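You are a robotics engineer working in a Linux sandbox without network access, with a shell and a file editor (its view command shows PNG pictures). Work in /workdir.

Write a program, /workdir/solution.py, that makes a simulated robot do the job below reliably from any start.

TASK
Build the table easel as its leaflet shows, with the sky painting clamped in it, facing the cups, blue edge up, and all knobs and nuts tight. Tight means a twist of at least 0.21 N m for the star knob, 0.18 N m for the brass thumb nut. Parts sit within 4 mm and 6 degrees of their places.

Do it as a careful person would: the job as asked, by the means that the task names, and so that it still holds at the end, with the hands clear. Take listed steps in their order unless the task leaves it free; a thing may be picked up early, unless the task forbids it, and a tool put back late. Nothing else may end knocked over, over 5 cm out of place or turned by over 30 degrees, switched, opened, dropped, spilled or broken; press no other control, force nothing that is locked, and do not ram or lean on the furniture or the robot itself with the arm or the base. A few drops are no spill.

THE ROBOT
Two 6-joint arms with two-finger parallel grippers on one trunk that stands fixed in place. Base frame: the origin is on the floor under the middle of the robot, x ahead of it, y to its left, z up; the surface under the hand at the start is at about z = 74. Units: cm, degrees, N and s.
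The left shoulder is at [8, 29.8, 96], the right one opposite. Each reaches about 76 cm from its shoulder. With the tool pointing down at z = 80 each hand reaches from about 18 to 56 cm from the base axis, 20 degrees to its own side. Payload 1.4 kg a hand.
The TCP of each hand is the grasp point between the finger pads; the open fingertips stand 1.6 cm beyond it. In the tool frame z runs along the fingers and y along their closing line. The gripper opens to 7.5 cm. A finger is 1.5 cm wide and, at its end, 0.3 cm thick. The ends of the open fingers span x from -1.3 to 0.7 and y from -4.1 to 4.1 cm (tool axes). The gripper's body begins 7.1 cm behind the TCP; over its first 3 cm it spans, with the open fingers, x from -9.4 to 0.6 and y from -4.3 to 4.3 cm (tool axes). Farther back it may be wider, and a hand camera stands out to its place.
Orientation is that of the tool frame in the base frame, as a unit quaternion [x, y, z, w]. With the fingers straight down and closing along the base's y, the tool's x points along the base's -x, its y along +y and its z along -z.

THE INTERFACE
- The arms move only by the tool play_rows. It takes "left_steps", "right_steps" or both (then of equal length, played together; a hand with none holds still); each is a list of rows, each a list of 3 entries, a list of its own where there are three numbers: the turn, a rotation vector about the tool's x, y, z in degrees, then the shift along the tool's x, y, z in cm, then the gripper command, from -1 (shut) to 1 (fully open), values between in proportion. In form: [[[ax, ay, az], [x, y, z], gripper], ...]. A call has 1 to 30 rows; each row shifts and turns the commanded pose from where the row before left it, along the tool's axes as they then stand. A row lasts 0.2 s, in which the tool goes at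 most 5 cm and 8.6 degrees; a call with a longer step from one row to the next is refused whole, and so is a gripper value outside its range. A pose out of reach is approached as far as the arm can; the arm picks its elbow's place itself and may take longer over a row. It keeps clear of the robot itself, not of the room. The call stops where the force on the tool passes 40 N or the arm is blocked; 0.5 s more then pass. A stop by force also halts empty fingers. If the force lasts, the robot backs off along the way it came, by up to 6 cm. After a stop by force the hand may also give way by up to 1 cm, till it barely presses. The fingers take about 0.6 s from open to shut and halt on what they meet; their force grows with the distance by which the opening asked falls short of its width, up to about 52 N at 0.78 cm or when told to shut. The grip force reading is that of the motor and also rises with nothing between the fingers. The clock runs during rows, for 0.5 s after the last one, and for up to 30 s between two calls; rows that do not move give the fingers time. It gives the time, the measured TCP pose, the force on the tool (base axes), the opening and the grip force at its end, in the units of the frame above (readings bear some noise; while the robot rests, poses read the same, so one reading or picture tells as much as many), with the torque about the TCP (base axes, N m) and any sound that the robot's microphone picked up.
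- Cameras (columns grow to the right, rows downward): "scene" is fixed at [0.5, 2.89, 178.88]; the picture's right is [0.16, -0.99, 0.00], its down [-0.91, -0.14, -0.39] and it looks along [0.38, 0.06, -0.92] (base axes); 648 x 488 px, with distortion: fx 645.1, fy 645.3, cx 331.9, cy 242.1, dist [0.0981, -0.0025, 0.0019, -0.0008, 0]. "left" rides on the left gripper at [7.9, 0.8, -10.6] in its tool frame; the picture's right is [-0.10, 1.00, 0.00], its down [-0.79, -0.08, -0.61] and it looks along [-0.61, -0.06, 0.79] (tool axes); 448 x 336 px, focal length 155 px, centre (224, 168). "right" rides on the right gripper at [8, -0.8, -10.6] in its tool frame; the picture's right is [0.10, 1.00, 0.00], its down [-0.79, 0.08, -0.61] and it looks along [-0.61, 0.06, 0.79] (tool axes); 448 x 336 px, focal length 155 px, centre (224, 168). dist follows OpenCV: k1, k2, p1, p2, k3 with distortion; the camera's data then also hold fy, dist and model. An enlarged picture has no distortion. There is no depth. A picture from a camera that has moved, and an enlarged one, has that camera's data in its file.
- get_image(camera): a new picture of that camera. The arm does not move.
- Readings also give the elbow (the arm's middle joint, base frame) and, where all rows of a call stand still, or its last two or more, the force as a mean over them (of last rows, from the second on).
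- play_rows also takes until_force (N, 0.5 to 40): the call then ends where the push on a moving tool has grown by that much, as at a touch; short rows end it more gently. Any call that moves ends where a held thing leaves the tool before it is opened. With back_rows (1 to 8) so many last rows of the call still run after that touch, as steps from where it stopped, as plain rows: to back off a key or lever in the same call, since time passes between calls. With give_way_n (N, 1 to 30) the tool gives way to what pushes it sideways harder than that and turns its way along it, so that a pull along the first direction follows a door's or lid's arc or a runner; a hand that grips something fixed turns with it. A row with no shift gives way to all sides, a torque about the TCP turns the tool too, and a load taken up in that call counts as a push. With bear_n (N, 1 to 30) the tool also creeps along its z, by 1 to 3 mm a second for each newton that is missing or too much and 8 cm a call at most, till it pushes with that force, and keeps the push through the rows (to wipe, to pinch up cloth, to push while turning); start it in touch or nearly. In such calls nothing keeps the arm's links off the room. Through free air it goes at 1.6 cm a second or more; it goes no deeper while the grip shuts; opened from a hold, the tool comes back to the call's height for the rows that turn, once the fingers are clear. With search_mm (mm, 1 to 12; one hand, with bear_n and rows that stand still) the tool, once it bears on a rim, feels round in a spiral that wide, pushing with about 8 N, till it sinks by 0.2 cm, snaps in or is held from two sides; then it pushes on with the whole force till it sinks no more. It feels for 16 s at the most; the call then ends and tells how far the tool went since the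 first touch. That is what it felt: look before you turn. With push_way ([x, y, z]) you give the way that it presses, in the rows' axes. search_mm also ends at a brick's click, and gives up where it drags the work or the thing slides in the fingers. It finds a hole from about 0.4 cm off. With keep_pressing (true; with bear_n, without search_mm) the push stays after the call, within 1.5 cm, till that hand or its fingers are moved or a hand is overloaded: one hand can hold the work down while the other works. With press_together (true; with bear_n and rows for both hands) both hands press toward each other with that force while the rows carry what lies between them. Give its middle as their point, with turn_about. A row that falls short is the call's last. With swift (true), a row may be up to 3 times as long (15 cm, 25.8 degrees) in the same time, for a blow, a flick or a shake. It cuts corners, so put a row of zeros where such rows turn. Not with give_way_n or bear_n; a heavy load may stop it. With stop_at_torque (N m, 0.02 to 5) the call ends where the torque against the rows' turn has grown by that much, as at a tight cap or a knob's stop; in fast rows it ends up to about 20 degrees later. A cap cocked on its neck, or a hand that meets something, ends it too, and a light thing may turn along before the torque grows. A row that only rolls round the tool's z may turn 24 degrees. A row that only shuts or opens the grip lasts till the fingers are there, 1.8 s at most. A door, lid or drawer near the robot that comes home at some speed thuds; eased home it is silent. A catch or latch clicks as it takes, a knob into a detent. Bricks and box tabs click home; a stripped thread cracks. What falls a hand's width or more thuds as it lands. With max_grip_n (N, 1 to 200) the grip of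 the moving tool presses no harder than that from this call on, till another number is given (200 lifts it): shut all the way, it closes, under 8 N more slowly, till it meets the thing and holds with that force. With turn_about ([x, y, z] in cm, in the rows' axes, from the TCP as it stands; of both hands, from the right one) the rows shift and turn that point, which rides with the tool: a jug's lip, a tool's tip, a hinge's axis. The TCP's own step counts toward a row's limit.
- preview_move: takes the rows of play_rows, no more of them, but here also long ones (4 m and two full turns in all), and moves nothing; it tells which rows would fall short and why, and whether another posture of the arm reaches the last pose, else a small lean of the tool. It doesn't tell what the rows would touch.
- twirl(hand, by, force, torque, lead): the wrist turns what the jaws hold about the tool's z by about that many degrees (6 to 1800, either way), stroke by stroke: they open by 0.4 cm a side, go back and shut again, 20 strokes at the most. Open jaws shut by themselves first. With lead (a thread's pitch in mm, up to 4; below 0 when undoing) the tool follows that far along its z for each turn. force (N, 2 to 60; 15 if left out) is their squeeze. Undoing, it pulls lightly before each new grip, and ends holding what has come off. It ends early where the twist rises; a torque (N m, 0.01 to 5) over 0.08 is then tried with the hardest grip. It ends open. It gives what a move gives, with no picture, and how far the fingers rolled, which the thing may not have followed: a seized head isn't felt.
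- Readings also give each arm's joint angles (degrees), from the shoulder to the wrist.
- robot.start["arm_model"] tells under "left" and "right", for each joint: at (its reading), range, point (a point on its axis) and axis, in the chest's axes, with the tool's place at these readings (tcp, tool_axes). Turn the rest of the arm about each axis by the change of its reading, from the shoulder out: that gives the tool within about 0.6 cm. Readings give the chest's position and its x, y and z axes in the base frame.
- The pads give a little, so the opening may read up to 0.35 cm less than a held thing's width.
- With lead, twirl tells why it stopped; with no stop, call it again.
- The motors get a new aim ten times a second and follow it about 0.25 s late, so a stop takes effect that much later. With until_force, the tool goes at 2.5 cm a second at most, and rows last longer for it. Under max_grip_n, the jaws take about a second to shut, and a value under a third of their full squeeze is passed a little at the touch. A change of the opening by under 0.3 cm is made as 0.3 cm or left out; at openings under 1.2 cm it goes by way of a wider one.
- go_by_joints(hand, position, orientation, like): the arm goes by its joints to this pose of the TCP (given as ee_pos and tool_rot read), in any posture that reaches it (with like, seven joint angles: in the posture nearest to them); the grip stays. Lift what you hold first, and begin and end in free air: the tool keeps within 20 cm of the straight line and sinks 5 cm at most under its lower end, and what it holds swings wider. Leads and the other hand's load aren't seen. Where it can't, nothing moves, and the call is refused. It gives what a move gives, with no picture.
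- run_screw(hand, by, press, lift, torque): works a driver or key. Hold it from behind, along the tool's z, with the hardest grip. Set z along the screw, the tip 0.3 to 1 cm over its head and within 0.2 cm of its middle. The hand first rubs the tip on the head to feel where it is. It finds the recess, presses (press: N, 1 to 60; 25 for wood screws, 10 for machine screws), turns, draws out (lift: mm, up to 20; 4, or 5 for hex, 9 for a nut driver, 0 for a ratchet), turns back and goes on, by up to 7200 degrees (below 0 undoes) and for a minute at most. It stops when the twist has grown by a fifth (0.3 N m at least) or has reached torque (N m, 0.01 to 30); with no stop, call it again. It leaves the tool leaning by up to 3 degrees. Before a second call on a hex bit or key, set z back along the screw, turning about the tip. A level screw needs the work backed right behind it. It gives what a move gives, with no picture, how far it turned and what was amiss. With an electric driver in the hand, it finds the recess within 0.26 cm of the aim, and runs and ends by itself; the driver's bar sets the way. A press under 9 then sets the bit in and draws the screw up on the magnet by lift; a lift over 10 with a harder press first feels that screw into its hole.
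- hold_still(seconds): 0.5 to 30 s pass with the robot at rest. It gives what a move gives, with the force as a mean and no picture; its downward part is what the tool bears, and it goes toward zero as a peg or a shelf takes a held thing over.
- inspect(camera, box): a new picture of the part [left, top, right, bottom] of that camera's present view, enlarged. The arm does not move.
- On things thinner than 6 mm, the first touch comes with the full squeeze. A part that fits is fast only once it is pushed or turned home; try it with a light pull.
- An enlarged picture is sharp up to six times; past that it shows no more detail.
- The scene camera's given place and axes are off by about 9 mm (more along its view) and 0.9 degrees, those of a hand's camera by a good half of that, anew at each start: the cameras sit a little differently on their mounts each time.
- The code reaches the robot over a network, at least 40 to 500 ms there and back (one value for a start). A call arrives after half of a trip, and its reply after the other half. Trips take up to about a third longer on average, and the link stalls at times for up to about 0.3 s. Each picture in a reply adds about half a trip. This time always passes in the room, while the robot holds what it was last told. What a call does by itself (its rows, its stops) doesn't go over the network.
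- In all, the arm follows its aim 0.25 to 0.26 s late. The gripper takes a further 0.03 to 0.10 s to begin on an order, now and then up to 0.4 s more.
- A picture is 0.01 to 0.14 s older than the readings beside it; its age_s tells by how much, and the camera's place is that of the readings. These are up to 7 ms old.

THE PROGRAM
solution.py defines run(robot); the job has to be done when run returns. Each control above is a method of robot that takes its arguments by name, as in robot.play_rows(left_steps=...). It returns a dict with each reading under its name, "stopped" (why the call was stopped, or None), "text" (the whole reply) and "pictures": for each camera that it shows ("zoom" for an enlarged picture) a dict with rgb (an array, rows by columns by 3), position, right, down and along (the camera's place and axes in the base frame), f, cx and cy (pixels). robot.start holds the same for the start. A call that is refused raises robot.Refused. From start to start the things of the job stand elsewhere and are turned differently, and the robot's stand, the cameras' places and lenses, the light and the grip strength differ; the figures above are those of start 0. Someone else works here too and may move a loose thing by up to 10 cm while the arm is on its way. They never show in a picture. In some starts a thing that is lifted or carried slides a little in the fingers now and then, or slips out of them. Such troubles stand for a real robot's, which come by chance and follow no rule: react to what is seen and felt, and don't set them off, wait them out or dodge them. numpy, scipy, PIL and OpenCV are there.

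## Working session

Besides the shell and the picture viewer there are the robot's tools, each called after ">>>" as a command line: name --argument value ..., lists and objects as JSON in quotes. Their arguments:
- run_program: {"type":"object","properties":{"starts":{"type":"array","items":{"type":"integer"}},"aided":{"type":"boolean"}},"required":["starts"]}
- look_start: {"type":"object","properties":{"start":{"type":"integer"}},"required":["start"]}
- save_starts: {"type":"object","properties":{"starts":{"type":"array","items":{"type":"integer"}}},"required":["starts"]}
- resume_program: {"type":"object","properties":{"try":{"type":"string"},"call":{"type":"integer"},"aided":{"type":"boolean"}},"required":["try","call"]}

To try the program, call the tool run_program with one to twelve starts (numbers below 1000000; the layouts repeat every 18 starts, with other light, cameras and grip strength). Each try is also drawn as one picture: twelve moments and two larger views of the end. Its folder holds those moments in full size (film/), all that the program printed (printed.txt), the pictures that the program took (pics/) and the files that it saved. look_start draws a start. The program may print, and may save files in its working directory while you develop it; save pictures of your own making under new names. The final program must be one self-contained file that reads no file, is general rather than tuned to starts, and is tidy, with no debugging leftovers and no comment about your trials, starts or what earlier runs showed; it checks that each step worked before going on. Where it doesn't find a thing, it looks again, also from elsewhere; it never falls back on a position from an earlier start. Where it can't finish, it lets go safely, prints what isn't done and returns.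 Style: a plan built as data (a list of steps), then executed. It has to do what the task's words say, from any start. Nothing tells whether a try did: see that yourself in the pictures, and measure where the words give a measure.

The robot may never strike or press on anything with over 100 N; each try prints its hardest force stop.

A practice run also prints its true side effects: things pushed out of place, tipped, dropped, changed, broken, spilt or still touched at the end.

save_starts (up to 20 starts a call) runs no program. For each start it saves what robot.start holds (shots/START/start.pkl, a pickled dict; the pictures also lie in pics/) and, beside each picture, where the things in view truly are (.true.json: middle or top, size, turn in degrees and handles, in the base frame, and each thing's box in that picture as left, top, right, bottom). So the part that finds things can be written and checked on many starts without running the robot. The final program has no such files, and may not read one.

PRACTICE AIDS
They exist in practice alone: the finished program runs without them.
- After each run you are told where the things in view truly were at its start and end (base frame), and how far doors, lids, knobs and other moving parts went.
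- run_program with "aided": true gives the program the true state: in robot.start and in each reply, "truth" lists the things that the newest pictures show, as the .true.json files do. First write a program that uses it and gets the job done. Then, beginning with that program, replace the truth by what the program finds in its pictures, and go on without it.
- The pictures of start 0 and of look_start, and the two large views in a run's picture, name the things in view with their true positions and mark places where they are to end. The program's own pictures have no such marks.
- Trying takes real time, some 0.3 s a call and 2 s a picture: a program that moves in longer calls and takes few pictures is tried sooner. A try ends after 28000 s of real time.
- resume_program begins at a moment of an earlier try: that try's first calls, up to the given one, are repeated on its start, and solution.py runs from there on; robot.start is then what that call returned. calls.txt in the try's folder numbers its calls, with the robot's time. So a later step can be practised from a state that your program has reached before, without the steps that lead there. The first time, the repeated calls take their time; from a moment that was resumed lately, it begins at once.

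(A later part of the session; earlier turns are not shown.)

```bash
cd /workdir && cat src/f_plan.py src/g_find.py
```

```text
# ---------------------------------------------------------------- finding a way for an arm

JOINT_PACE = np.array([1.0, 1.0, 0.8, 0.5, 0.45, 0.3])


def between(a, b, step=3.0):
    n = max(1, math.ceil(np.abs((b - a) * JOINT_PACE).max() / step))
    return [a + (b - a) * (k + 1) / n for k in range(n)]


def line_of(A, B, cm=1.5, degrees=5.0):
    """Poses on the straight way from A to B, without A."""
    far, angle = gap_between(A, B)
    n = max(1, math.ceil(far / cm), math.ceil(angle / degrees))
    return [blend(A, B, (k + 1) / n) for k in range(n)]


def find_way(arm, goal, obstacles, rng, margin=1.8):
    """Postures that lead from the present one to the goal and keep the margin, or as much of it as the ends do."""
    start, gap = arm.q, max(arm.gap, 3.75 * (1 + arm.grip) if arm.load is None else 0)
    load = None if arm.load is None else apply(arm.load.local, arm.load.shape.cloud(1.0))
    ends = [(q, arm.room([q], gap, obstacles, load) - 0.25) for q in (start, goal)]

    def free(a, b):
        qs = between(a, b)
        needs = np.array([min([margin] + [room + 0.07 * max(0, np.abs((q - end) * JOINT_PACE).max() - 2) for end, room in ends])
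                          for q in qs]).round(1)
        for need in np.unique(needs)[::-1]:
            some = [q for q, n in zip(qs, needs) if n == need]
            if any(arm.room(some[k::3], gap, obstacles, load) < need for k in range(min(3, len(some)))):
                return False
        return True

    def shortened(way):
        short = [way[0]]
        while len(way) > 1:
            k = next((k for k in range(len(way) - 1, 1, -1) if free(way[0], way[k])), 1)
            way = way[k:]
            short.append(way[0])
        return short

    def eased(q):
        """Postures that raise the hand or draw it back."""
        T = forward(arm.side, q)
        ways = [shift(z=h) @ T for h in (4, 9, 16)] + [shift(z=h) @ T @ shift(z=-6) for h in (0, 6)]
        return [p for p in (inverse(arm.side, W) for W in ways) if slack(p) > 2]

    if free(start, goal):
        return [start, goal]
    trees = [[[q]] + [[q, p] for p in eased(q) if free(q, p)] for q in (start, goal)]
    pairs = sorted(itertools.product(*trees), key=lambda pair: pair[0][-1][1] + pair[0][-1][2] + pair[1][-1][1] + pair[1][-1][2])
    for a, b in pairs[:6]:
        if free(a[-1], b[-1]):
            return shortened(a + b[::-1])
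    for trial in range(300):
        wide = min(1.0, 0.3 + trial / 100)
        q = start + (goal - start) * rng.random() + rng.normal(size=6) * wide * (35, 30, 30, 35, 35, 40) - (0, 12, 12, 0, 0, 0)
        q = np.clip(q, LIMITS[:, 0] + 4, LIMITS[:, 1] - 4)
        if slack(q) < 3 or arm.room([q], gap, obstacles, load) < margin:
            continue
        joined = []
        for tree in trees:
            near = sorted(tree, key=lambda way: np.linalg.norm((way[-1] - q) * JOINT_PACE))[:2]
            way = next((way + [q] for way in near if free(way[-1], q)), None)
            if way:
                tree.append(way)
                joined.append(way)
        if len(joined) == 2:
            return shortened(joined[0] + joined[1][-2::-1])
    return None


# ---------------------------------------------------------------- finding things in pictures

# Tints are the logarithms of red / green, blue / green and green, less those of the mat: the usual ones and their spread.
MAT = [((0, 0, 0), (0.035, 0.05, 0.8))]
PALE_WOOD = [((0.28, -0.12, 0.05), (0.07, 0.1, 0.35))]
DARK_WOOD = [((0.32, -0.06, -0.5), (0.1, 0.1, 0.4))]
BRASS = [((0.3, -0.65, -0.3), (0.12, 0.25, 0.5)), ((0.12, -0.1, 0.35), (0.06, 0.2, 0.15))]
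BLACK = [((0.11, 0.11, -0.75), (0.06, 0.07, 0.4))]
STEEL = [((0.105, 0.1, -0.1), (0.04, 0.05, 0.8))]
WHITE = [((0.12, 0.11, 0.25), (0.05, 0.07, 0.3))]
Face = collections.namedtuple("Face", "tint height length width holes")
FACES = {"base": Face(PALE_WOOD, BOARD, 25, 14.5, [(x, STUD_Y, BOARD + 0.4) for x in both(STUD_X)]),
         "beam": Face(DARK_WOOD, BEAM, 24, 4, []),
         "ledge": Face(PALE_WOOD, LEDGE, 21, 5.6, [(x, LEDGE_Y + 0.3, LEDGE) for x in both(POST_X)]),
         "clamp": Face(DARK_WOOD, 2.3, 15, 5.8, [(x, CLAMP_Y + 0.3, 2.3) for x in both(POST_X)]),
         "upright": Face(PALE_WOOD, 1.8, 1.8, 23.6, [(0, -0.9, CROSS_HOLE)]),
         "rail": Face(PALE_WOOD, 1.2, 13.6, 2.4, []),
         "painting": Face(WHITE, 13.8, 18, 1.8, []),
         "cup": Face(STEEL, 3.0, 4.2, 4.2, []),
         "knob": Face(BLACK, 1.4, 3, 3, []),
         "nut": Face(BRASS, 1.4, 2.6, 2.6, []),
         "peg": Face(STEEL, 4.7, 1.3, 1.3, [])}
REST = {kind: np.eye(4) for kind in FACES} | {"upright": shift(0, -11.8, 0.9) @ turn(X, -90), "painting": shift(z=0.8)}
CELL = 0.4
AREA = np.stack(np.meshgrid(np.arange(10, 80, CELL), np.arange(-50, 62, CELL), indexing="ij"), -1)


def likeness(tints, usual):
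    return np.max([np.exp(-0.5 * np.square((tints - np.float32(mean)) / np.float32(spread)).sum(-1)) for mean, spread in usual], 0)


class Sight(View):
    """A view that is kept for later, with its camera and the robot fixed as they stood."""

    def __init__(self, view, robot):
        self.__dict__.update(view.__dict__, camera=Body("camera", None, view.camera.T), charts={})
        self.robot = [body if body.shape is STAND else Body("robot", body.shape, body.T) for body in robot
                      if body.kind != "lens" or body.parent is not view.camera.parent]
        self.blind = self.cover(self.robot)
        levels = np.log(cv2.GaussianBlur(self.rgb, (0, 0), 0.8).astype(np.float32) + 6)
        self.tints = np.dstack([levels[..., 0] - levels[..., 1], levels[..., 2] - levels[..., 1], levels[..., 1]])
        green = self.tints[::3, ::3][(self.tints[::3, ::3] * (1, 1, -1) < (-0.05, -0.01, -4.3)).all(-1)]
        self.tints -= np.median(green, 0) if len(green) > 200 else np.float32((-0.12, -0.1, 5.2))
        self.mat = likeness(self.tints, MAT)

    def cover(self, bodies):
        """The pixels in which these bodies hide the table, and a rim round them."""
        U = np.stack(np.meshgrid(*(np.arange(2, n, 4) for n in self.size)), -1)
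        hidden = self.hidden(self.ground(U, TABLE).reshape(-1, 3), bodies).reshape(U.shape[:2])
        return cv2.resize(cv2.dilate(hidden.astype(np.uint8), np.ones((3, 3))), tuple(self.size), interpolation=cv2.INTER_NEAREST) > 0

    def sample(self, image, P):
        """What an image of this view has at the points, and how sharply it shows them: not at all where it doesn't."""
        Q = apply(inv(self.camera.T), P)
        U = self.project(Q)
        u, v = np.moveaxis(np.clip(U + 0.5, 0, self.size - 1).astype(int), -1, 0)
        sharp = np.minimum(self.f[0] * Q[..., 2] / (Q * Q).sum(-1), 4.5) ** 2
        return image[v, u], sharp * (self.inside(U, 1) & (Q[..., 2] > 2) & ~self.blind[v, u])


def mean_over(sights, images, P, unseen):
    total, weight = unseen, 1.0
    for sight, image in zip(sights, images):
        values, sharp = sight.sample(image, P)
        total, weight = total + values * sharp, weight + sharp
    return total / weight


def level(z, grid=AREA):
    return np.dstack([grid, np.full(grid.shape[:2], TABLE + z)])


def candidates(kind, sights, others):
    """Poses on the table at which a patch of the right size and tint lies, the likeliest first, with their scores."""
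    face = FACES[kind]
    chart = mean_over(sights, [likeness(sight.tints, face.tint) for sight in sights], level(face.height), 0.25)
    if others:
        taken = distances(level(1.0).reshape(-1, 3), others) < 0.2
        chart[taken.reshape(chart.shape)] = 0.0
    mats = [sight.mat for sight in sights]
    chart *= 1 - mean_over(sights, mats, level(face.height), 0.2)
    bare = mean_over(sights, mats, level(0), 0.2).astype(np.float32)
    n = math.ceil(math.hypot(face.length, face.width) / 2 / CELL) + 8
    offsets = np.stack(np.meshgrid(*[np.arange(-n, n + 1) * CELL] * 2, indexing="ij"), -1)
    yaws = [0] if face.length == face.width else range(0, 180, 3)
    scores = []
    for yaw in yaws:
        off = np.abs(offsets @ turn(Z, yaw)[:2, :2])
        out = np.linalg.norm(off, axis=2) - face.width / 2 if len(yaws) == 1 else (off - (face.length / 2, face.width / 2)).max(2)
        inner, rim = np.clip(0.5 - out / CELL, 0, 1), np.clip(1.5 - np.abs(out - 0.8) / CELL, 0, 1)
        round_about = (np.abs(out - 1.8) < 1.2).astype(float)
        contrast = cv2.filter2D(chart.astype(np.float32), -1, inner / inner.sum() - 0.8 * rim / rim.sum())
        scores.append(contrast * np.minimum(1, cv2.filter2D(bare, -1, round_about / round_about.sum()) / 0.35))
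    best, way = np.max(scores, 0), np.argmax(scores, 0)
    peaks = np.argwhere((best == cv2.dilate(best, np.ones((7, 7)))) & (best > 0.1))
    peaks = sorted(map(tuple, peaks), key=lambda peak: -best[peak])
    return [(best[peak], on_table(*AREA[peak], yaws[way[peak]])) for peak in peaks]


def blueness(sights, T):
    """How much bluer a painting at T is in front near its top than near its foot."""
    P = apply(T, [(x, -0.9, z) for z in (11.5, 3.5) for x in (-6, -3, 0, 3, 6)])
    facing = [sight for sight in sights if apply(inv(T), sight.camera.T[:3, 3])[1] < -4]
    blue = mean_over(facing, [sight.tints[..., 1] for sight in facing], P, np.zeros(len(P)))
    return float(np.median(blue[:5]) - np.median(blue[5:]))


def try_at(body, riders, T, sights, others, rng):
    """Fit the body, with what rides on it, to the sights that show it best, beginning at T. Returns its support."""
    body.local = T
    P = apply(T, body.shape.cloud(3.0))
    best = sorted(((sight.sample(sight.blind, P)[1].mean(), k) for k, sight in enumerate(sights)), reverse=True)[:5]
    shown = [sights[k] for sharp, k in best if sharp > 0.2]
    wide = np.clip(np.ptp(body.shape.corners, axis=0).max() / 12, 0.4, 1.2)
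    alone = len({tuple(sight.camera.T[:3, 3]) for sight in sights}) == 1
    fit(shown, [body] + riders, {body: play((2 * alone, 2 * alone, 2), (wide, wide, alone))}, others + riders, rng=rng)
    each = np.array([(0, 0)] + [sight.support(part, others + riders + [body]) for sight in shown for part in [body] + riders])
    found = body.local @ inv(REST[body.kind])
    body.local = on_table(*(T @ inv(REST[body.kind]) if alone else found)[:2, 3], heading(found)) @ REST[body.kind]
    return each[:, 0] @ each[:, 1] / (each[:, 1].sum() + 10)


def find(body, riders, sights, others, rng, near=None):
    """Search the sights for the body and leave it at its likeliest place. Returns how good a find that is."""
    found = candidates(body.kind, sights, others)
    found = [(score, T) for score, T in found if near is None or gap_between(near, T)[0] < 26][:10]
    best, face = (0.0, body.local), FACES[body.kind]
    for score, T in found:
        if 0.85 + score / 3 < best[0]:
            break
        for yaw in (0, 180) if face.holes or body.kind == "painting" else (0,):
            merit = try_at(body, riders, T @ turn(Z, yaw) @ REST[body.kind], sights, others, rng) + score / 3
            if face.holes and not riders:
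                tints = [sight.sample(sight.tints, apply(body.T, face.holes)) for sight in sights]
                merit -= 0.15 * sum(likeness(tint, face.tint) @ sharp for tint, sharp in tints) / (1 + sum(sharp.sum() for _, sharp in tints))
            if body.kind == "painting":
                merit += np.clip(blueness(sights, body.T), -0.3, 0.3) - 0.3
            if clearance(apply(body.T, body.shape.cloud(1.0)), others, floor=0) < -0.4:
                merit = 0.0
            note("try", body.kind, round(float(score), 2), round(float(merit), 2), fmt(body.T))
            best = max(best, (merit, body.local), key=lambda item: item[0])
    body.local = best[1]
    return best[0]


def opened(mask, size):
    """The mask without what is narrower than the size."""
    return binary_opening(mask, np.ones((size, size)))


class Clutter:
    """All on the table that is neither mat nor a known thing, as high as the sights leave room for; what is narrow is low."""

    GRID = np.stack(np.meshgrid(np.arange(10.0, 95), np.arange(-70.0, 66), indexing="ij"), -1)
    TOP = 28

    def __init__(self, sights, things):
        mats = [cv2.erode((sight.mat > 0.3).astype(np.uint8), np.ones((2, 2))) for sight in sights]
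        strange = [(mat == 0) & ~sight.cover(things) for sight, mat in zip(sights, mats)]
        clear = np.array([mean_over(sights, mats, level(z + 0.4, self.GRID), 0.0) > 0.12 for z in range(self.TOP)])
        known = distances(level(1.0, self.GRID).reshape(-1, 3), things).reshape(clear[0].shape) < 1.2
        bare = opened(mean_over(sights, mats, level(0, self.GRID), 0.0) + known > 0.4, 3).astype(np.uint8)
        patch = max(cv2.findContours(bare, cv2.RETR_EXTERNAL, cv2.CHAIN_APPROX_SIMPLE)[0], key=cv2.contourArea)
        self.table = cv2.fillConvexPoly(np.zeros_like(bare), cv2.convexHull(patch), 1)
        odd = opened((mean_over(sights, strange, level(0.4, self.GRID), 0.0) > 0.5) & ~clear[0] & ~known & (cv2.erode(self.table, None) > 0), 2)
        filled = odd & ~np.maximum.accumulate(clear, 0)
        filled[5:] &= cv2.dilate(opened(odd, 7).astype(np.uint8), np.ones((7, 7))) > 0
        self.filled = np.moveaxis(filled, 0, -1)
        self.room = distance_transform_edt(~np.pad(self.filled, ((0, 0), (0, 0), (0, 5)))) - 0.7
        self.corners = box_corners(np.r_[self.GRID[0, 0], TABLE], np.r_[self.GRID[-1, -1], TABLE + self.TOP])

    def distance(self, P):
        return map_coordinates(self.room, (P - self.corners[0] - (0, 0, 0.4)).T, order=1, mode="nearest")

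    def bears(self, P):
        """Whether the table lies under the points."""
        return map_coordinates(self.table, (P - self.corners[0]).T[:2], order=0) > 0
```

```bash
cd /workdir && cat src/h_shop.py src/i_scout.py
```

```text
# ---------------------------------------------------------------- the robot and what it knows

class Trouble(Exception):
    """A step did not go as it should."""


class Lost(Trouble):
    """A thing is not where it should be."""

    def __init__(self, body):
        super().__init__("the %s is not where it was" % body.kind)
        self.body = body


TREMOR = np.array([0.45, 0.45, 0.55, 0.7, 0.7, 0.7])
LYING = play((0, 0, 1), (1, 1, 0))
IN_HAND = play((0.6, 1.5, 0.6), (0.15, 0.06, 0.15))


def read_pose(reply, side):
    return pose(Rotation.from_quat(reply[side + "_tool_rot"]).as_matrix(), reply[side + "_ee_pos"])


def row(A, B, grip):
    step = untwist(inv(A) @ B)
    return [np.degrees(step[:3]).round(4).tolist(), step[3:].round(4).tolist(), grip]


def pooled(shares, body):
    """The support of a body together with all that rides on it."""
    each = np.array([(0, 1)] + [share for thing, share in shares.items() if body in thing.chain()])
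    return each[:, 0] @ each[:, 1] / each[:, 1].sum()


def paced(poses, cm, degrees):
    """Rows' poses along a finely given way, with a gentle start and end."""
    lengths = np.cumsum([0] + [max(far / cm, angle / degrees, 1e-6) for far, angle in map(gap_between, poses, poses[1:])])
    n = math.ceil(lengths[-1] + 2) if lengths[-1] > 1 else 1
    speeds = np.minimum(np.minimum(np.arange(n) + 1, n - np.arange(n)) / 3, 1)
    marks = np.interp(np.cumsum(speeds) / speeds.sum() * lengths[-1], lengths, np.arange(len(poses)))
    return [blend(poses[k], poses[k + 1], m - k) for m in marks for k in [min(int(m), len(poses) - 2)]]


class Shop:
    """Moves the arms, takes pictures and keeps the model of the table in step with them."""

    def __init__(self, robot):
        start = robot.start
        self.robot, self.rng, self.doubt = robot, np.random.default_rng(0), Doubt()
        self.things, self.fixtures = [], [Body("robot", STAND, np.eye(4))]
        self.lenses, self.scene = start["pictures"], Body("camera", None, np.eye(4))
        self.arms = [Arm(side, inv(read_pose(start, side)) @ picture_pose(self.lenses[side])) for side in SIDE]
        self.distrust()
        self.read(start)
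        for arm in self.arms:
            arm.aim = arm.reading

    def distrust(self):
        """Forget what has been learnt about the errors of the arms and cameras."""
        self.scene.local, self.fixtures[0].local = picture_pose(self.lenses["scene"]), np.eye(4)
        self.doubt.reset(self.scene, play(0.7, 0.8))
        self.doubt.reset(self.fixtures[0], play(0.1, 0.15))
        for arm in self.arms:
            arm.camera.local, arm.errors[:] = arm.mount, 0
            self.doubt.reset(arm, np.eye(ERRORS))
            self.doubt.reset(arm.camera, play(0.35, 0.4))

    def read(self, reply):
        for arm in self.arms:
            far, angle = gap_between(arm.reading, read_pose(reply, arm.side))
            arm.reading, arm.gap = read_pose(reply, arm.side), reply[arm.side + "_finger_gap"]
            self.doubt.fade(arm, math.exp(-far / 25 - angle / 50 - (0.06 if far > 0.03 else 0)))
            arm.update()
        self.reply = reply
        return reply

    def other(self, arm):
        return self.arms[1 - self.arms.index(arm)]

    def obstacles(self, arm, but=()):
        things = [thing for thing in self.things if arm.load not in thing.chain() and thing not in but]
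        return things + self.fixtures + self.other(arm).bodies()

    # -- moving

    def play(self, arm, aims, **options):
        """Play rows through these commanded poses; tells why they stopped, if they did."""
        for k in range(0, len(aims), 30):
            some = aims[k:k + 30]
            rows = [row(A, B, arm.grip) for A, B in zip([arm.aim] + some, some)]
            reply = self.read(self.robot.play_rows(**{arm.side + "_steps": rows}, **options))
            arm.aim = arm.reading if reply["stopped"] else some[-1]
            note("play", arm.side, len(rows), options, reply)
            if arm.load and arm.grip == -1 and arm.gap < arm.grasp.width - 0.8:
                raise Lost(self.disown(arm))
            if reply["stopped"]:
                return reply["stopped"]
        return None

    def disown(self, arm):
        """The load has left the fingers: it is taken to lie below them till it is found."""
        part, arm.load = arm.load, None
        part.attach(None)
        part.local = shift(z=TABLE - part.bounds()[0][2]) @ part.local
        self.doubt.reset(part, LYING)
        return part

    def reading_for(self, arm, T):
        q = arm.joints_for(T)
        if slack(q) < -0.5:
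            raise Trouble("a pose is out of the %s arm's reach" % arm.side)
        return forward(arm.side, q)

    def glide(self, arm, T, cm=1.0, degrees=4.0, **options):
        """Move the tool straight to T."""
        way = [arm.aim] + line_of(arm.aim, self.reading_for(arm, T), 50, 50)
        return self.play(arm, paced(way, cm, degrees), **options)

    def shaken(self, arm, aims, sizes):
        """The aims with a tremor of the joints laid over them, which undoes their friction."""
        return [forward(arm.side, inverse(arm.side, aim) + (-1) ** k * size * TREMOR) for k, (aim, size) in enumerate(zip(aims, sizes))]

    def settle(self, arm, T, cm=1.0, close=0.07):
        """Move the tool straight to T through free air, and make up for what it falls short."""
        for trust in (1.0, 0.7, 0.6):
            goal = self.reading_for(arm, T)
            aims = paced([arm.aim, goal], cm, 4.0) + self.shaken(arm, [goal] * 9, np.linspace(1, 0, 9))
            if self.play(arm, aims) or gap_between(arm.aim, arm.reading)[0] > 2:
                raise Trouble("the %s hand was stopped" % arm.side)
            arm.aim = blend(arm.aim, arm.reading, trust)
            far, angle = gap_between(arm.tool.T, T)
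            if far < close and angle < 6 * close:
                return
        if far > 0.5:
            raise Trouble("the %s hand falls short" % arm.side)

    def travel(self, arm, T):
        """Bring the tool to T round all that is in the way."""
        goal = inverse(arm.side, self.reading_for(arm, T))
        way = find_way(arm, goal, self.obstacles(arm), self.rng)
        if way is None:
            raise Trouble("there is no free way for the %s arm" % arm.side)
        arm.aim = arm.reading
        aims = []
        for a, b in zip(way, way[1:]):
            poses = [forward(arm.side, q) for q in [a] + between(a, b, 1.5)]
            aims += paced(poses, *((3.5, 7.5) if arm.load is None else (2.5, 6.0)))
        if self.play(arm, aims) or gap_between(arm.reading, arm.aim)[0] > 3:
            raise Trouble("the %s arm was held up on its way" % arm.side)

    def open(self, arm, gap):
        arm.grip = float(np.clip(gap / 3.75 - 1, -1, 1))
        self.play(arm, [arm.aim])

    def shut(self, arm, force):
        arm.grip = -1.0
        self.play(arm, [arm.aim], max_grip_n=force)

    # -- looking

    def shoot(self, arm=None, around=None):
        """A picture of an arm's camera or of the scene camera; an enlarged one of the points around, if given."""
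        name, camera = (arm.side, arm.camera) if arm else ("scene", self.scene)
        if around is None:
            return View(self.robot.get_image(camera=name)["pictures"][name], camera)
        lens = self.lenses[name]
        size = np.array(lens["rgb"].shape[1::-1])
        Q = apply(inv(camera.T), around)
        U = np.clip(Q[:, :2] / np.maximum(Q[:, 2:], 1) * lens["f"] + (lens["cx"], lens["cy"]), 0, size)
        half = size / 2 * np.clip(((np.ptp(U, axis=0) + 16) / size).max(), 0.22, 1)
        middle = np.clip((U.min(0) + U.max(0)) / 2, half, size - half)
        box = np.r_[middle - half, middle + half].round().astype(int).tolist()
        return View(self.robot.inspect(camera=name, box=box)["pictures"]["zoom"], camera)

    def screens(self):
        return self.things + self.fixtures[:1] + [body for arm in self.arms for body in arm.bodies()]

    def supports(self, views, bodies):
        """For each body, the share of its visible edge that the views confirm, and how many points that is."""
        screens, shares = self.screens(), {}
        for body in bodies:
            each = np.array([view.support(body, screens) for view in views])
            shares[body] = (each[:, 0] @ each[:, 1] / max(1, each[:, 1].sum()), int(each[:, 1].sum()))
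        return shares

    def study(self, views, marks=()):
        """Bring the model into line with these pictures. Returns the supports of the things in view."""
        arms = [arm for arm in self.arms if any(view.camera is arm.camera for view in views)]
        screens = self.screens()
        targets = [thing for thing in self.things + list(marks) if any(len(view.visible(thing, screens)[0]) >= 8 for view in views)]
        for attempt in range(2):
            nodes = {node for body in targets + [view.camera for view in views] for node in body.chain()}
            bodies = [key for key in self.doubt.spans if key in nodes]
            free, gain = self.doubt.freedom(bodies, [arm for arm in self.arms if arm in arms or arm.tool in nodes])
            before = {body: body.local for body in free}
            a, spread = fit(views, targets, free, screens, rng=self.rng)
            if attempt == 0:
                shares = self.supports(views, targets)
            for body, local in before.items():
                body.local = local
            good = [body for body in targets if shares[body][0] > 0.4]
            if len(good) == len(targets) or attempt == 1:
                self.doubt.accept(gain, a, spread)
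            if len(good) in (0, len(targets)):
                break
            targets = good
        for view in views:
            view.charts = {}
        note("study", views, shares, self)
        return shares

    def look(self, arm, around=None, needed=None, whole=True):
        """Study the hand's view, and an enlarged part if given. The needed thing and the load are sought more widely."""
        for thing in self.things:
            if thing.parent is None:
                self.doubt.widen(thing, LYING * (0.1, 0.03, 0.03))
        views = ([self.shoot(arm)] if whole else []) + ([] if around is None else [self.shoot(arm, around)])
        shares = self.study(views)
        for body, doubt in ((needed, LYING * (5, 1.2, 1.2)), (arm.load, 4 * IN_HAND)):
            if body and pooled(shares, body) < 0.55:
                self.doubt.widen(body, doubt)
                shares = self.study(views)
        if needed and pooled(shares, needed) < 0.45:
            raise Lost(needed)
        return shares


# ---------------------------------------------------------------- taking stock of the table

TILES = [box_corners((x, y, TABLE), (x + 32, y + 35, TABLE + 4)) for x in (13, 45) for y in (-45, -10, 25)]
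TOURS = ((((31, 45, 96), 0, -10), ((33, 30, 95), -75, 5), ((42, 22, 97), -10, 15), ((31, 3, 95), 60, -10), ((38, 2, 96), -40, 10)),
         (((32, 38, 98), 60, 0), ((45, 38, 100), -30, 20), ((31, 16, 97), -80, -10), ((46, 8, 100), -15, 20), ((30, 20, 96), 0, -20)))
KIT = ("base", "beam", "ledge", "clamp", "upright", "upright", "rail", "painting", "cup", "cup", "knob", "knob", "nut", "nut", "peg", "peg")
SURE, LIKELY = 0.8, 0.62


class Scout(Shop):
    """Finds the parts, and finds them again when they have been moved."""

    def __init__(self, robot):
        super().__init__(robot)
        self.parts = [Body(kind, SHAPES[kind], np.eye(4)) for kind in KIT]
        self.base, self.clutter = self.parts[0], None

    def park(self, arm):
        home = forward(arm.side, (90 * SIDE[arm.side], 0, 82, 75, 0, 0))
        if gap_between(arm.reading, home)[0] > 8:
            self.travel(arm, home)

    def search(self, parts, sights, least, doubt):
        """Search the sights for those of the parts that are not known, and tell whether any was found."""
        known, failed = len(self.things), set()
        for part in parts:
            if part not in self.things and part.kind not in failed:
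                merit = find(part, [], sights, self.things, self.rng)
                note("find", part.kind, round(float(merit), 2), fmt(part.T))
                if merit < least:
                    failed.add(part.kind)
                else:
                    self.things.append(part)
                    self.doubt.reset(part, doubt)
        return len(self.things) > known

    def keep(self, views):
        self.study(views, self.fixtures[:1])
        return [Sight(view, [body for body in self.screens() if body.kind in ("robot", "lens")]) for view in views]

    def tour(self, stations):
        """Pictures of the table from the scene camera and from above; yields those of each place."""
        for arm in self.arms:
            self.park(arm)
        yield [self.shoot(None, tile) for tile in TILES]
        for arm in self.arms:
            k = SIDE[arm.side]
            for (x, y, z), yaw, pitch in stations if arm.load is None else ():
                T = tool_at((x, k * y, z), k * yaw, pitch)
                q = arm.joints_for(T)
                if slack(q) > 1 and arm.room([q], arm.gap, self.obstacles(arm)) > 2.5:
                    self.travel(arm, T)
                    yield [self.shoot(arm)]
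            self.park(arm)

    def review(self, album):
        """Go through the pictures again, to learn the robot's errors afresh from all that is known by now."""
        now, sights = self.reply, []
        self.distrust()
        for thing in self.things:
            self.doubt.reset(thing, LYING * (1, 0.3, 0.3))
        self.doubt.widen_together({thing: play(0, (1, 1, 0)) for thing in self.things})
        for reply, views in album:
            self.read(reply)
            sights += self.keep(views)
        self.read(now)
        return sights

    def survey(self):
        """Find all the parts, and map what else is on the table."""
        album = []
        for stations in TOURS:
            for views in self.tour(stations):
                album.append((self.reply, views))
                if self.search(self.parts[:8], self.keep(views), 0.92, LYING * (3, 2, 2)):
                    self.study(views)
            sights, self.things = self.review(album), []
            for least in (SURE, LIKELY):
                if self.search(self.parts, sights, least, LYING):
                    sights = self.review(album)
            if len(self.things) == len(self.parts):
                self.clutter = Clutter(sights, self.things)
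                self.fixtures[1:] = [Body("clutter", self.clutter, np.eye(4))]
                return
        raise Trouble("not found: " + ", ".join(part.kind for part in self.parts if part not in self.things))

    def find_again(self, body):
        """Look for a thing that has been moved, from more and more places."""
        was, sights = body.local, []
        riders = [thing for thing in self.things if body in thing.chain()[1:]]
        others = [thing for thing in self.things if body not in thing.chain() and thing.chain()[-1].kind != "tool"]
        for stations, least in zip(TOURS, (SURE, LIKELY)):
            for views in self.tour(stations):
                sights += self.keep(views)
                merit = find(body, riders, sights, others, self.rng, was)
                note("again", body.kind, round(float(merit), 2), fmt(body.T), fmt(was))
                if merit > least:
                    return self.doubt.reset(body, LYING * (1.5, 0.5, 0.5))
                body.local = was
        raise Trouble("the %s is nowhere to be seen" % body.kind)
```

```bash
cd /workdir && cat src/j_grasp.py src/k_carry.py
```

```text
# ---------------------------------------------------------------- choosing how to hold a part

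class Grasp:
    """The tool in a part's axes, the part's width between the pads, the opening to come with, and a cost."""

    def __init__(self, pose, width, opening, cost):
        self.pose, self.width, self.opening, self.cost = pose, width, opening, cost


def pinch(point, pitch, level, depth=0.7):
    """The tool with the point between its pads, depth beyond the TCP, raised or lowered till the fingers reach the level."""
    G = tool_at(point, 0, pitch) @ shift(-0.1, 0, -depth)
    return shift(z=level - apply(G, FINGERS[1].corners)[:, 2].min()) @ G


def across(width, opening, places, level, pitches, extra=0):
    """Grasps across a part that lies along x, from both of its ends' sides; the first place and pitch are the best."""
    return [Grasp(turn(Z, yaw) @ pinch((x, 0, 0), pitch, level), width, opening,
                  extra + abs(x - places[0]) / 4 + abs(pitch - pitches[0]) / 30)
            for yaw in (0, 180) for x in places for pitch in pitches]


def about(width, opening, level, pitches, extra=0):
    """Grasps of a round part; the first pitch is the best."""
    return [Grasp(pinch((0, 0, 0), pitch, level), width, opening, extra + abs(pitch - pitches[0]) / 20) for pitch in pitches]


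def moved(T, grasps):
    return [Grasp(T @ g.pose, g.width, g.opening, g.cost) for g in grasps]


def turns(step):
    return np.array([turn(Z, angle) for angle in range(0, 360, step)])


ROUND, TWO_WAYS, ONE_WAY = turns(15), turns(180), turns(360)
LAID = turn(X, 90) @ turn(Z, 90)
BY_SOCKET = [Grasp(shift(x=k * 8.97) @ turn(Z, 90) @ shift(x=-0.25) @ pinch((0, 0, 0), pitch, BEAM - 0.85, 1.3), 6.07, 7.2, 6)
             for k in (-1, 1) for pitch in (-12, -20)]
Handling = collections.namedtuple("Handling", "turns squeeze grasps")
HANDLING = {
    "base": Handling(ONE_WAY, 200, moved(shift(0, STUD_Y, BOARD), across(4, 5.6, (0,), 0.6, (0, 15, -15, 30)))),
    "beam": Handling(TWO_WAYS, 200, across(4, 5.0, (0,), 1.4, (0, 15, 30, -15))[:4] + BY_SOCKET),
    "knob": Handling(ROUND, 200, about(3.05, 4.4, 0.25, (0, 15, 30, 45, -15))),
    "upright": Handling(TWO_WAYS, 200, [Grasp(LAID @ pinch((z, 0, 0), pitch, -0.55), 1.8, 2.6, abs(z - 9) / 3 + abs(pitch + 20) / 15)
                                       for z in (9, 11, 13) for pitch in (-30, -20, -12, 0)]),
    "peg": Handling(ROUND, 200, about(1.4, 2.8, 3.05, (-30, -42, -20, -10, 0, 15, 30, 45))),
    "ledge": Handling(ONE_WAY, 200, across(5.6, 6.8, (-8.9,), 0.2, (47, 43, 51)) + across(5.6, 6.8, (0, -4), 0.3, (0, 20, -20))),
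    "painting": Handling(ONE_WAY, 30, across(1.8, 3.4, (0, -4), 11.2, (20, 32, 45)) + across(1.8, 3.4, (-7.5,), 11.0, (45, 60), 2)),
    "clamp": Handling(ONE_WAY, 200, across(5.8, 7.0, (0, -3, -5.5), 0.3, (15, 0, 30, 45))),
    "rail": Handling(TWO_WAYS, 200, across(2.4, 3.8, (0, -2.5, -5), 0.2, (15, 0, 30, 45))[:12]),
    "nut": Handling(ROUND, 200, about(2.6, 4.0, 0.3, (25, 35, 45, 12, 0, -15))),
    "cup": Handling(ROUND, 12, about(4.2, 5.8, 1.6, (30, 45, 15, 0, -15))),
}
NUDGE, YIELDING = 0.9, ("beam", "upright", "ledge", "clamp", "rail", "knob", "nut", "cup")
LIFT = np.array([shift(z=height) for height in (4.5, 2, 0)])
Option = collections.namedtuple("Option", "cost arm grasp pose")


def strain(arm, tools):
    """How hard runs of tool poses (along the last axis but two) are on the arm; infinite where it can't do them."""
    q = inverse(arm.side, tools)
    lens = (tools @ arm.camera.local[:, 3])[..., :3]
    barred = (STAND.distance(lens.reshape(-1, 3)).reshape(lens.shape[:-1]) < 1.5) | (lens[..., 2] < TABLE + 1.2)
    least = np.where(barred, -1, slack(q)).min(-1)
    return np.where(least < 0, np.inf, np.maximum(0, 30 - least) ** 2 / 120 + np.abs(q[..., -1, 4:]) @ (1 / 90, 1 / 200))


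def ease(arm, held, kind, poses, offsets):
    """The cost of this grasp for each of the part's poses and each of its like turns, obstacles aside."""
    return strain(arm, offsets @ (poses[..., None, :, :] @ HANDLING[kind].turns @ held.pose)[..., None, :, :])


def only_nudges(arm, qs, gap, obstacles):
    """Whether the fingertips go free, so that their sloping backs at most edge a loose part aside."""
    firm = [body for body in obstacles if body.parent or body.kind not in YIELDING]
    tips = np.vstack([cloud[cloud[:, 2] > 0.8] + (0, way * gap / 2, 0) for way, cloud in FINGER_CLOUDS.items()])
    tips = np.vstack([apply(arm.tool_of(links(arm.side, q)), tips) for q in qs])
    return clearance(tips, obstacles, floor=0) > 0.15 and arm.room(qs, gap, firm, floor=TABLE - 0.6) > 0


def best_turn(arm, held, kind, T, offsets, obstacles):
    """The best of the like turns of a part at T for this grasp, with the hand going through the offsets."""
    best, costs = Option(math.inf, arm, held, None), ease(arm, held, kind, T, offsets)
    for k in np.argsort(costs):
        if costs[k] >= best.cost:
            break
        qs = [arm.joints_for(offset @ T @ HANDLING[kind].turns[k] @ held.pose, 1) for offset in offsets]
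        if slack(np.array(qs)).min() < 2:
            continue
        room = arm.room(qs[-1:], held.opening, obstacles, floor=TABLE - 0.6)
        if room > -NUDGE:
            room = min(room, arm.room(qs[:-1], held.opening, obstacles, floor=TABLE - 0.6))
        cost = costs[k] + 4 * max(0, 0.7 - room)
        if cost < best.cost and (room > 0 or room > -NUDGE and only_nudges(arm, qs, held.opening, obstacles)):
            best = Option(cost, arm, held, T @ HANDLING[kind].turns[k])
    return best


def options(arms, kind, T, offsets, obstacles):
    """For each arm and grasp that can serve, the best way to hold a part at T."""
    found = (best_turn(arm, held, kind, T, offsets, obstacles) for arm in arms for held in HANDLING[kind].grasps)
    return {(option.arm, option.grasp): option for option in found if option.pose is not None}


def best_pair(picks, puts):
    """The cost, pick and put of the best grasp that serves at both ends."""
    pairs = [(picks[key].cost + puts[key].cost + key[1].cost, picks[key], puts[key]) for key in picks if key in puts]
    return min(pairs, key=lambda pair: pair[0], default=(math.inf, None, None))


TIPS = np.array([(0.68, 0, 1.55), (-0.35, 0, 1.4)])
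TOUCHES = np.array([tool_at((0, 0, 0), yaw, pitch) @ turn(Z, roll) for yaw in range(-90, 91, 15)
                    for pitch in (-25, -12, 0, 20, 40, 52, 60, 70) for roll in (0, -60, 60, -90, 90)])


def best_touch(arms, points, normal, moves, part, obstacles):
    """The arm and tool pose for setting shut fingertips on one of these points of a part, and going through the moves."""
    tips = TIPS @ TOUCHES[:, :3, :3].transpose(0, 2, 1)
    tips = tips[np.arange(len(tips)), (tips @ normal).argmin(1)]
    tools = np.array([shift(*(point - tip)) @ R for point in points for R, tip in zip(TOUCHES, tips)])
    slants = np.degrees(np.arccos(np.clip(-tools[:, :3, 2] @ normal, -1, 1)))
    offsets = np.array([shift(*move) for move in moves])
    costs = np.array([strain(arm, offsets @ tools[:, None]) + np.where(slants < 66, slants / 15, np.inf) for arm in arms])
    for i, k in np.argwhere(np.isfinite(costs))[np.argsort(costs[np.isfinite(costs)])][:300]:
        arm = arms[i]
        qs = np.array([arm.joints_for(offset @ tools[k], 1) for offset in offsets])
        if slack(qs).min() > 1.5 and arm.room(qs, 0, obstacles) > 0.2:
            if arm.room([arm.joints_for(shift(*(0.4 * normal)) @ tools[k])], 0, [part]) > 0:
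                return arm, tools[k]
    return None, None


# ---------------------------------------------------------------- picking up, carrying and putting down

RELAY = 8.0
FIRM = Body("table", None, np.eye(4))
APRON = Shape().box(both(14), (-10, 8), (0, 30))


def reach_of(body, margin=0.6):
    """The corners of a box round the body."""
    lo, hi = body.bounds()
    return box_corners(lo - margin, hi + margin)


def close_up(part):
    """What to enlarge when looking at a part: nothing for a big one."""
    return reach_of(part) if np.ptp(part.shape.corners, axis=0).max() < 6 else None


def ghost(kind, T):
    """A part where it is yet to come."""
    return Body(kind, SHAPES[kind], T, FIRM)


class Carrier(Scout):
    """Moves the parts about on the table."""

    def engage(self, arm):
        self.park(self.other(arm))

    def fixed_things(self, but=()):
        return [thing for thing in self.things if thing not in but and thing.chain()[-1].kind != "tool"] + self.fixtures

    def loose(self, kind):
        return [thing for thing in self.things if thing.kind == kind and thing.parent is None]

    def picks(self, part, obstacles):
        """The ways to take hold of a part, or the one way in which it is held."""
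        for arm in self.arms:
            if arm.load is part:
                return {(arm, arm.grasp): Option(0.0, arm, arm.grasp, None)}
        return options(self.arms, part.kind, part.T, LIFT, [body for body in obstacles if part not in body.chain()])

    def free_spots(self, part, poses, obstacles, margin):
        """Which of the poses keep the part on the table and leave the margin between it and the obstacles."""
        P = ((poses[:, None, :3, :3] @ part.shape.cloud(2.0)[:, :, None])[..., 0] + poses[:, None, :3, 3]).reshape(-1, 3)
        return ((distances(P, obstacles) > margin) & self.clutter.bears(P)).reshape(len(poses), -1).all(1)

    def plan_relay(self, part, puts, now, then):
        """The cost, pick and put of a move on the table after which the part can be taken with a grasp of puts."""
        now, then = ([body for body in bodies if body is not part] for bodies in (now, then))
        picks, best = self.picks(part, now), (math.inf, None, None)
        if not picks or not puts:
            return best
        yaws = range(0, 360 // len(HANDLING[part.kind].turns), 15)
        spots = np.array([on_table(x, y, yaw) @ REST[part.kind] for x in range(21, 58, 3) for y in range(-39, 52, 3) for yaw in yaws])
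        ends = []
        for found in (picks, puts):
            keys = sorted(found, key=lambda key: found[key].cost + key[1].cost)
            keys = [key for arm in self.arms for key in [key for key in keys if key[0] is arm][:4]]
            ends.append((keys, np.array([found[key].cost + key[1].cost + ease(*key, part.kind, spots, LIFT[::2]).min(1) for key in keys])))
        costs = ends[0][1].min(0) + ends[1][1].min(0) + np.linalg.norm(spots[:, :3, 3] - part.T[:3, 3], axis=1) / 40
        order = np.argsort(costs)[:np.isfinite(costs).sum()]
        if len(order):
            order = order[self.free_spots(part, spots[order], now + then + [Body("room", APRON, self.base.T)], 2.2)]
        for k in order[:80]:
            if costs[k] > best[0] - 1:
                break
            give, take = (keys[each[:, k].argmin()] for keys, each in ends)
            put = best_turn(*give, part.kind, spots[k], LIFT, now)
            cost = picks[give].cost + give[1].cost + put.cost + puts[take].cost + take[1].cost
            if cost < best[0]:
                best = min(best, (cost + best_turn(*take, part.kind, spots[k], LIFT, then).cost, picks[give], put), key=lambda item: item[0])
        return best

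    def clasp(self, arm, part, held):
        self.shut(arm, HANDLING[part.kind].squeeze)
        if abs(arm.gap - held.width + 0.1) > 0.45:
            self.open(arm, held.opening)
            self.withdraw(arm)
            raise Trouble("the fingers did not close on the %s" % part.kind)
        part.parent, part.local, arm.load, arm.grasp = arm.tool, inv(held.pose), part, held
        self.doubt.reset(part, IN_HAND)

    def release(self, arm, parent, T, doubt):
        part = arm.load
        self.open(arm, min(arm.grasp.opening, arm.grasp.width + 1.3))
        arm.load, part.parent = None, parent
        part.place(T)
        self.doubt.reset(part, doubt)

    def withdraw(self, arm, far=4.0):
        """Draw the open hand off along the freest line."""
        T, best = arm.tool.T, (-math.inf, None)
        for way in (Z, -T[:3, 2], unit(Z - T[:3, 2]), -unit(T[:3, 2] * (1, 1, 0))):
            qs = np.array([arm.joints_for(shift(*(way * d)) @ T, 1) for d in np.linspace(0, far, 5)[1:]])
            if slack(qs).min() > 0:
                rooms = [arm.room([q], arm.gap, self.obstacles(arm), floor=TABLE - 1) for q in qs]
                best = max(best, (min(rooms) + 0.2 * rooms[-1], tuple(way)))
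        if best[1] is None or self.glide(arm, shift(*(far * np.array(best[1]))) @ T):
            raise Trouble("the %s hand can't draw back" % arm.side)

    def close_in(self, arm, goal, look, close, looks=2):
        """Bring the tool to the pose that goal() tells, till a look confirms it."""
        for _ in range(looks):
            self.settle(arm, goal(), close=close)
            look()
            far, angle = gap_between(arm.tool.T, goal())
            note("align", fmt(inv(goal()) @ arm.tool.T))
            if far < close and angle < 6 * close:
                return
        self.settle(arm, goal(), close=close)

    def pick(self, part, option):
        arm, held = option.arm, option.grasp
        if arm.load is part:
            return
        G = inv(part.T) @ option.pose @ held.pose
        self.engage(arm)
        self.open(arm, held.opening)
        planned = part.T
        self.travel(arm, LIFT[0] @ part.T @ G)
        self.look(arm, close_up(part), part)
        if gap_between(planned, part.T)[0] > 1.2:
            raise Trouble("the %s has been shifted" % part.kind)
        above = np.clip(part.bounds()[1][2] + 0.4 - apply(part.T @ G, TIPS)[:, 2].min(), 1.4, 3.0)
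        self.close_in(arm, lambda: shift(z=above) @ part.T @ G, lambda: self.look(arm, close_up(part), part), 0.18, 1)
        self.settle(arm, part.T @ G, 0.6, 0.12)
        overhung = STAND.corners[:, 0].max() + 0.7 - part.bounds()[0][0]
        self.clasp(arm, part, held)
        if overhung > 0:
            self.glide(arm, shift(overhung, 0, 0.4) @ arm.tool.T, 0.5)
        self.glide(arm, LIFT[0] @ arm.tool.T)
        self.look(arm, close_up(part))
        note("lifted", fmt(held.pose @ part.local))

    def feed(self, arm, goal, start, end, rows, wiggle=0.0, **options):
        """Carry the held part from goal(start) to goal(end), trembling, and with its tip playing about by wiggle."""
        steps = np.arange(1, rows + 1)
        sizes = np.minimum(1, np.minimum(steps, rows - steps) / 3)
        asides = wiggle * sizes[:, None] * np.c_[np.sin(steps * np.pi / 3), 0.6 * np.sin(steps * np.pi / 7)]
        aims = [self.reading_for(arm, goal(start + (end - start) * min(1, k / (rows - 2)), aside) @ inv(arm.load.local))
                for k, aside in zip(steps, asides)]
        return self.play(arm, self.shaken(arm, aims, 0.8 * sizes), **options)

    def put_down(self, arm, T):
        part = arm.load
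        self.travel(arm, LIFT[0] @ T @ inv(part.local))
        self.doubt.widen(part, IN_HAND)
        self.close_in(arm, lambda: shift(z=1.0) @ T @ inv(part.local), lambda: self.look(arm, close_up(part)), 0.25)
        self.feed(arm, lambda height, aside: shift(z=height) @ T, 1.0, -0.15, 8)
        self.release(arm, None, T, LYING * (1.5, 0.3, 0.3))
        self.withdraw(arm)
        self.look(arm, close_up(part), part)

    def shift_part(self, part, pick, put):
        note("shift", part.kind, pick.arm.side, HANDLING[part.kind].grasps.index(pick.grasp), fmt(put.pose))
        self.pick(part, pick)
        self.put_down(pick.arm, put.pose)

    def touch(self, part, points, normal, moves, obstacles):
        """Set shut fingertips on one of these points of a part (in its own axes), and move them by the steps given."""
        ways = [3 * normal] + moves + [moves[-1] + 2 * normal]
        arm, T = best_touch(self.arms, apply(part.T, points), normal, ways, part, [body for body in obstacles if body is not part])
        if arm is None:
            raise Trouble("no finger can get at the %s" % part.kind)
        note("touch", part.kind, arm.side, fmt(T), np.round(moves, 1).tolist())
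        G, root = inv(part.T) @ T, part.chain()[-1]
        self.engage(arm)
        self.open(arm, 0.0)
        self.travel(arm, shift(*ways[0]) @ T)
        self.look(arm, close_up(part), root)
        self.close_in(arm, lambda: shift(*(0.8 * normal)) @ part.T @ G, lambda: self.look(arm, close_up(part), root), 0.15, 1)
        T = part.T @ G
        for move in moves:
            self.glide(arm, shift(*move) @ T, 0.3)
        self.glide(arm, shift(*(3 * normal)) @ arm.tool.T)
        return arm

    def drag(self, part):
        """Draw a part that no grasp can reach over the table, by a fingertip on its top, to where one can."""
        others = self.fixed_things([part])
        shoulder = min((links(arm.side, arm.q)[0][:3, 3] for arm in self.arms), key=lambda p: np.linalg.norm(p - part.T[:3, 3]))
        inward = heading(pose(np.c_[shoulder - part.T[:3, 3], Y, Z])) if part.T[0, 3] > 40 else 0.0
        for far, aside in itertools.product((3, 4, 5, 6.5, 8), (0, 25, -25, 50, -50)):
            move = far * turn(Z, inward + aside)[:3, 0]
            way = np.array([shift(*(move * s)) @ part.T for s in (0.4, 0.7, 1.0)])
            if self.free_spots(part, way, [body for body in others if body is not self.fixtures[0]], 0.4).all() and any(
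                    option.cost < 12 for option in options(self.arms, part.kind, shift(*(-0.15 * move)) @ way[-1], LIFT, others).values()):
                top = apply(inv(part.T @ inv(REST[part.kind]) @ REST[part.kind]), [np.r_[apply(part.T @ inv(REST[part.kind]), (0, 0, 0))[:2], part.bounds()[1][2]]])
                arm = self.touch(part, top, Z, [-0.35 * Z, move - 0.35 * Z], others)
                part.local = way[-1]
                self.doubt.reset(part, LYING * (6, 0.8, 0.8))
                return self.look(arm, close_up(part), part)
        raise Trouble("no hand can get at the %s" % part.kind)
```

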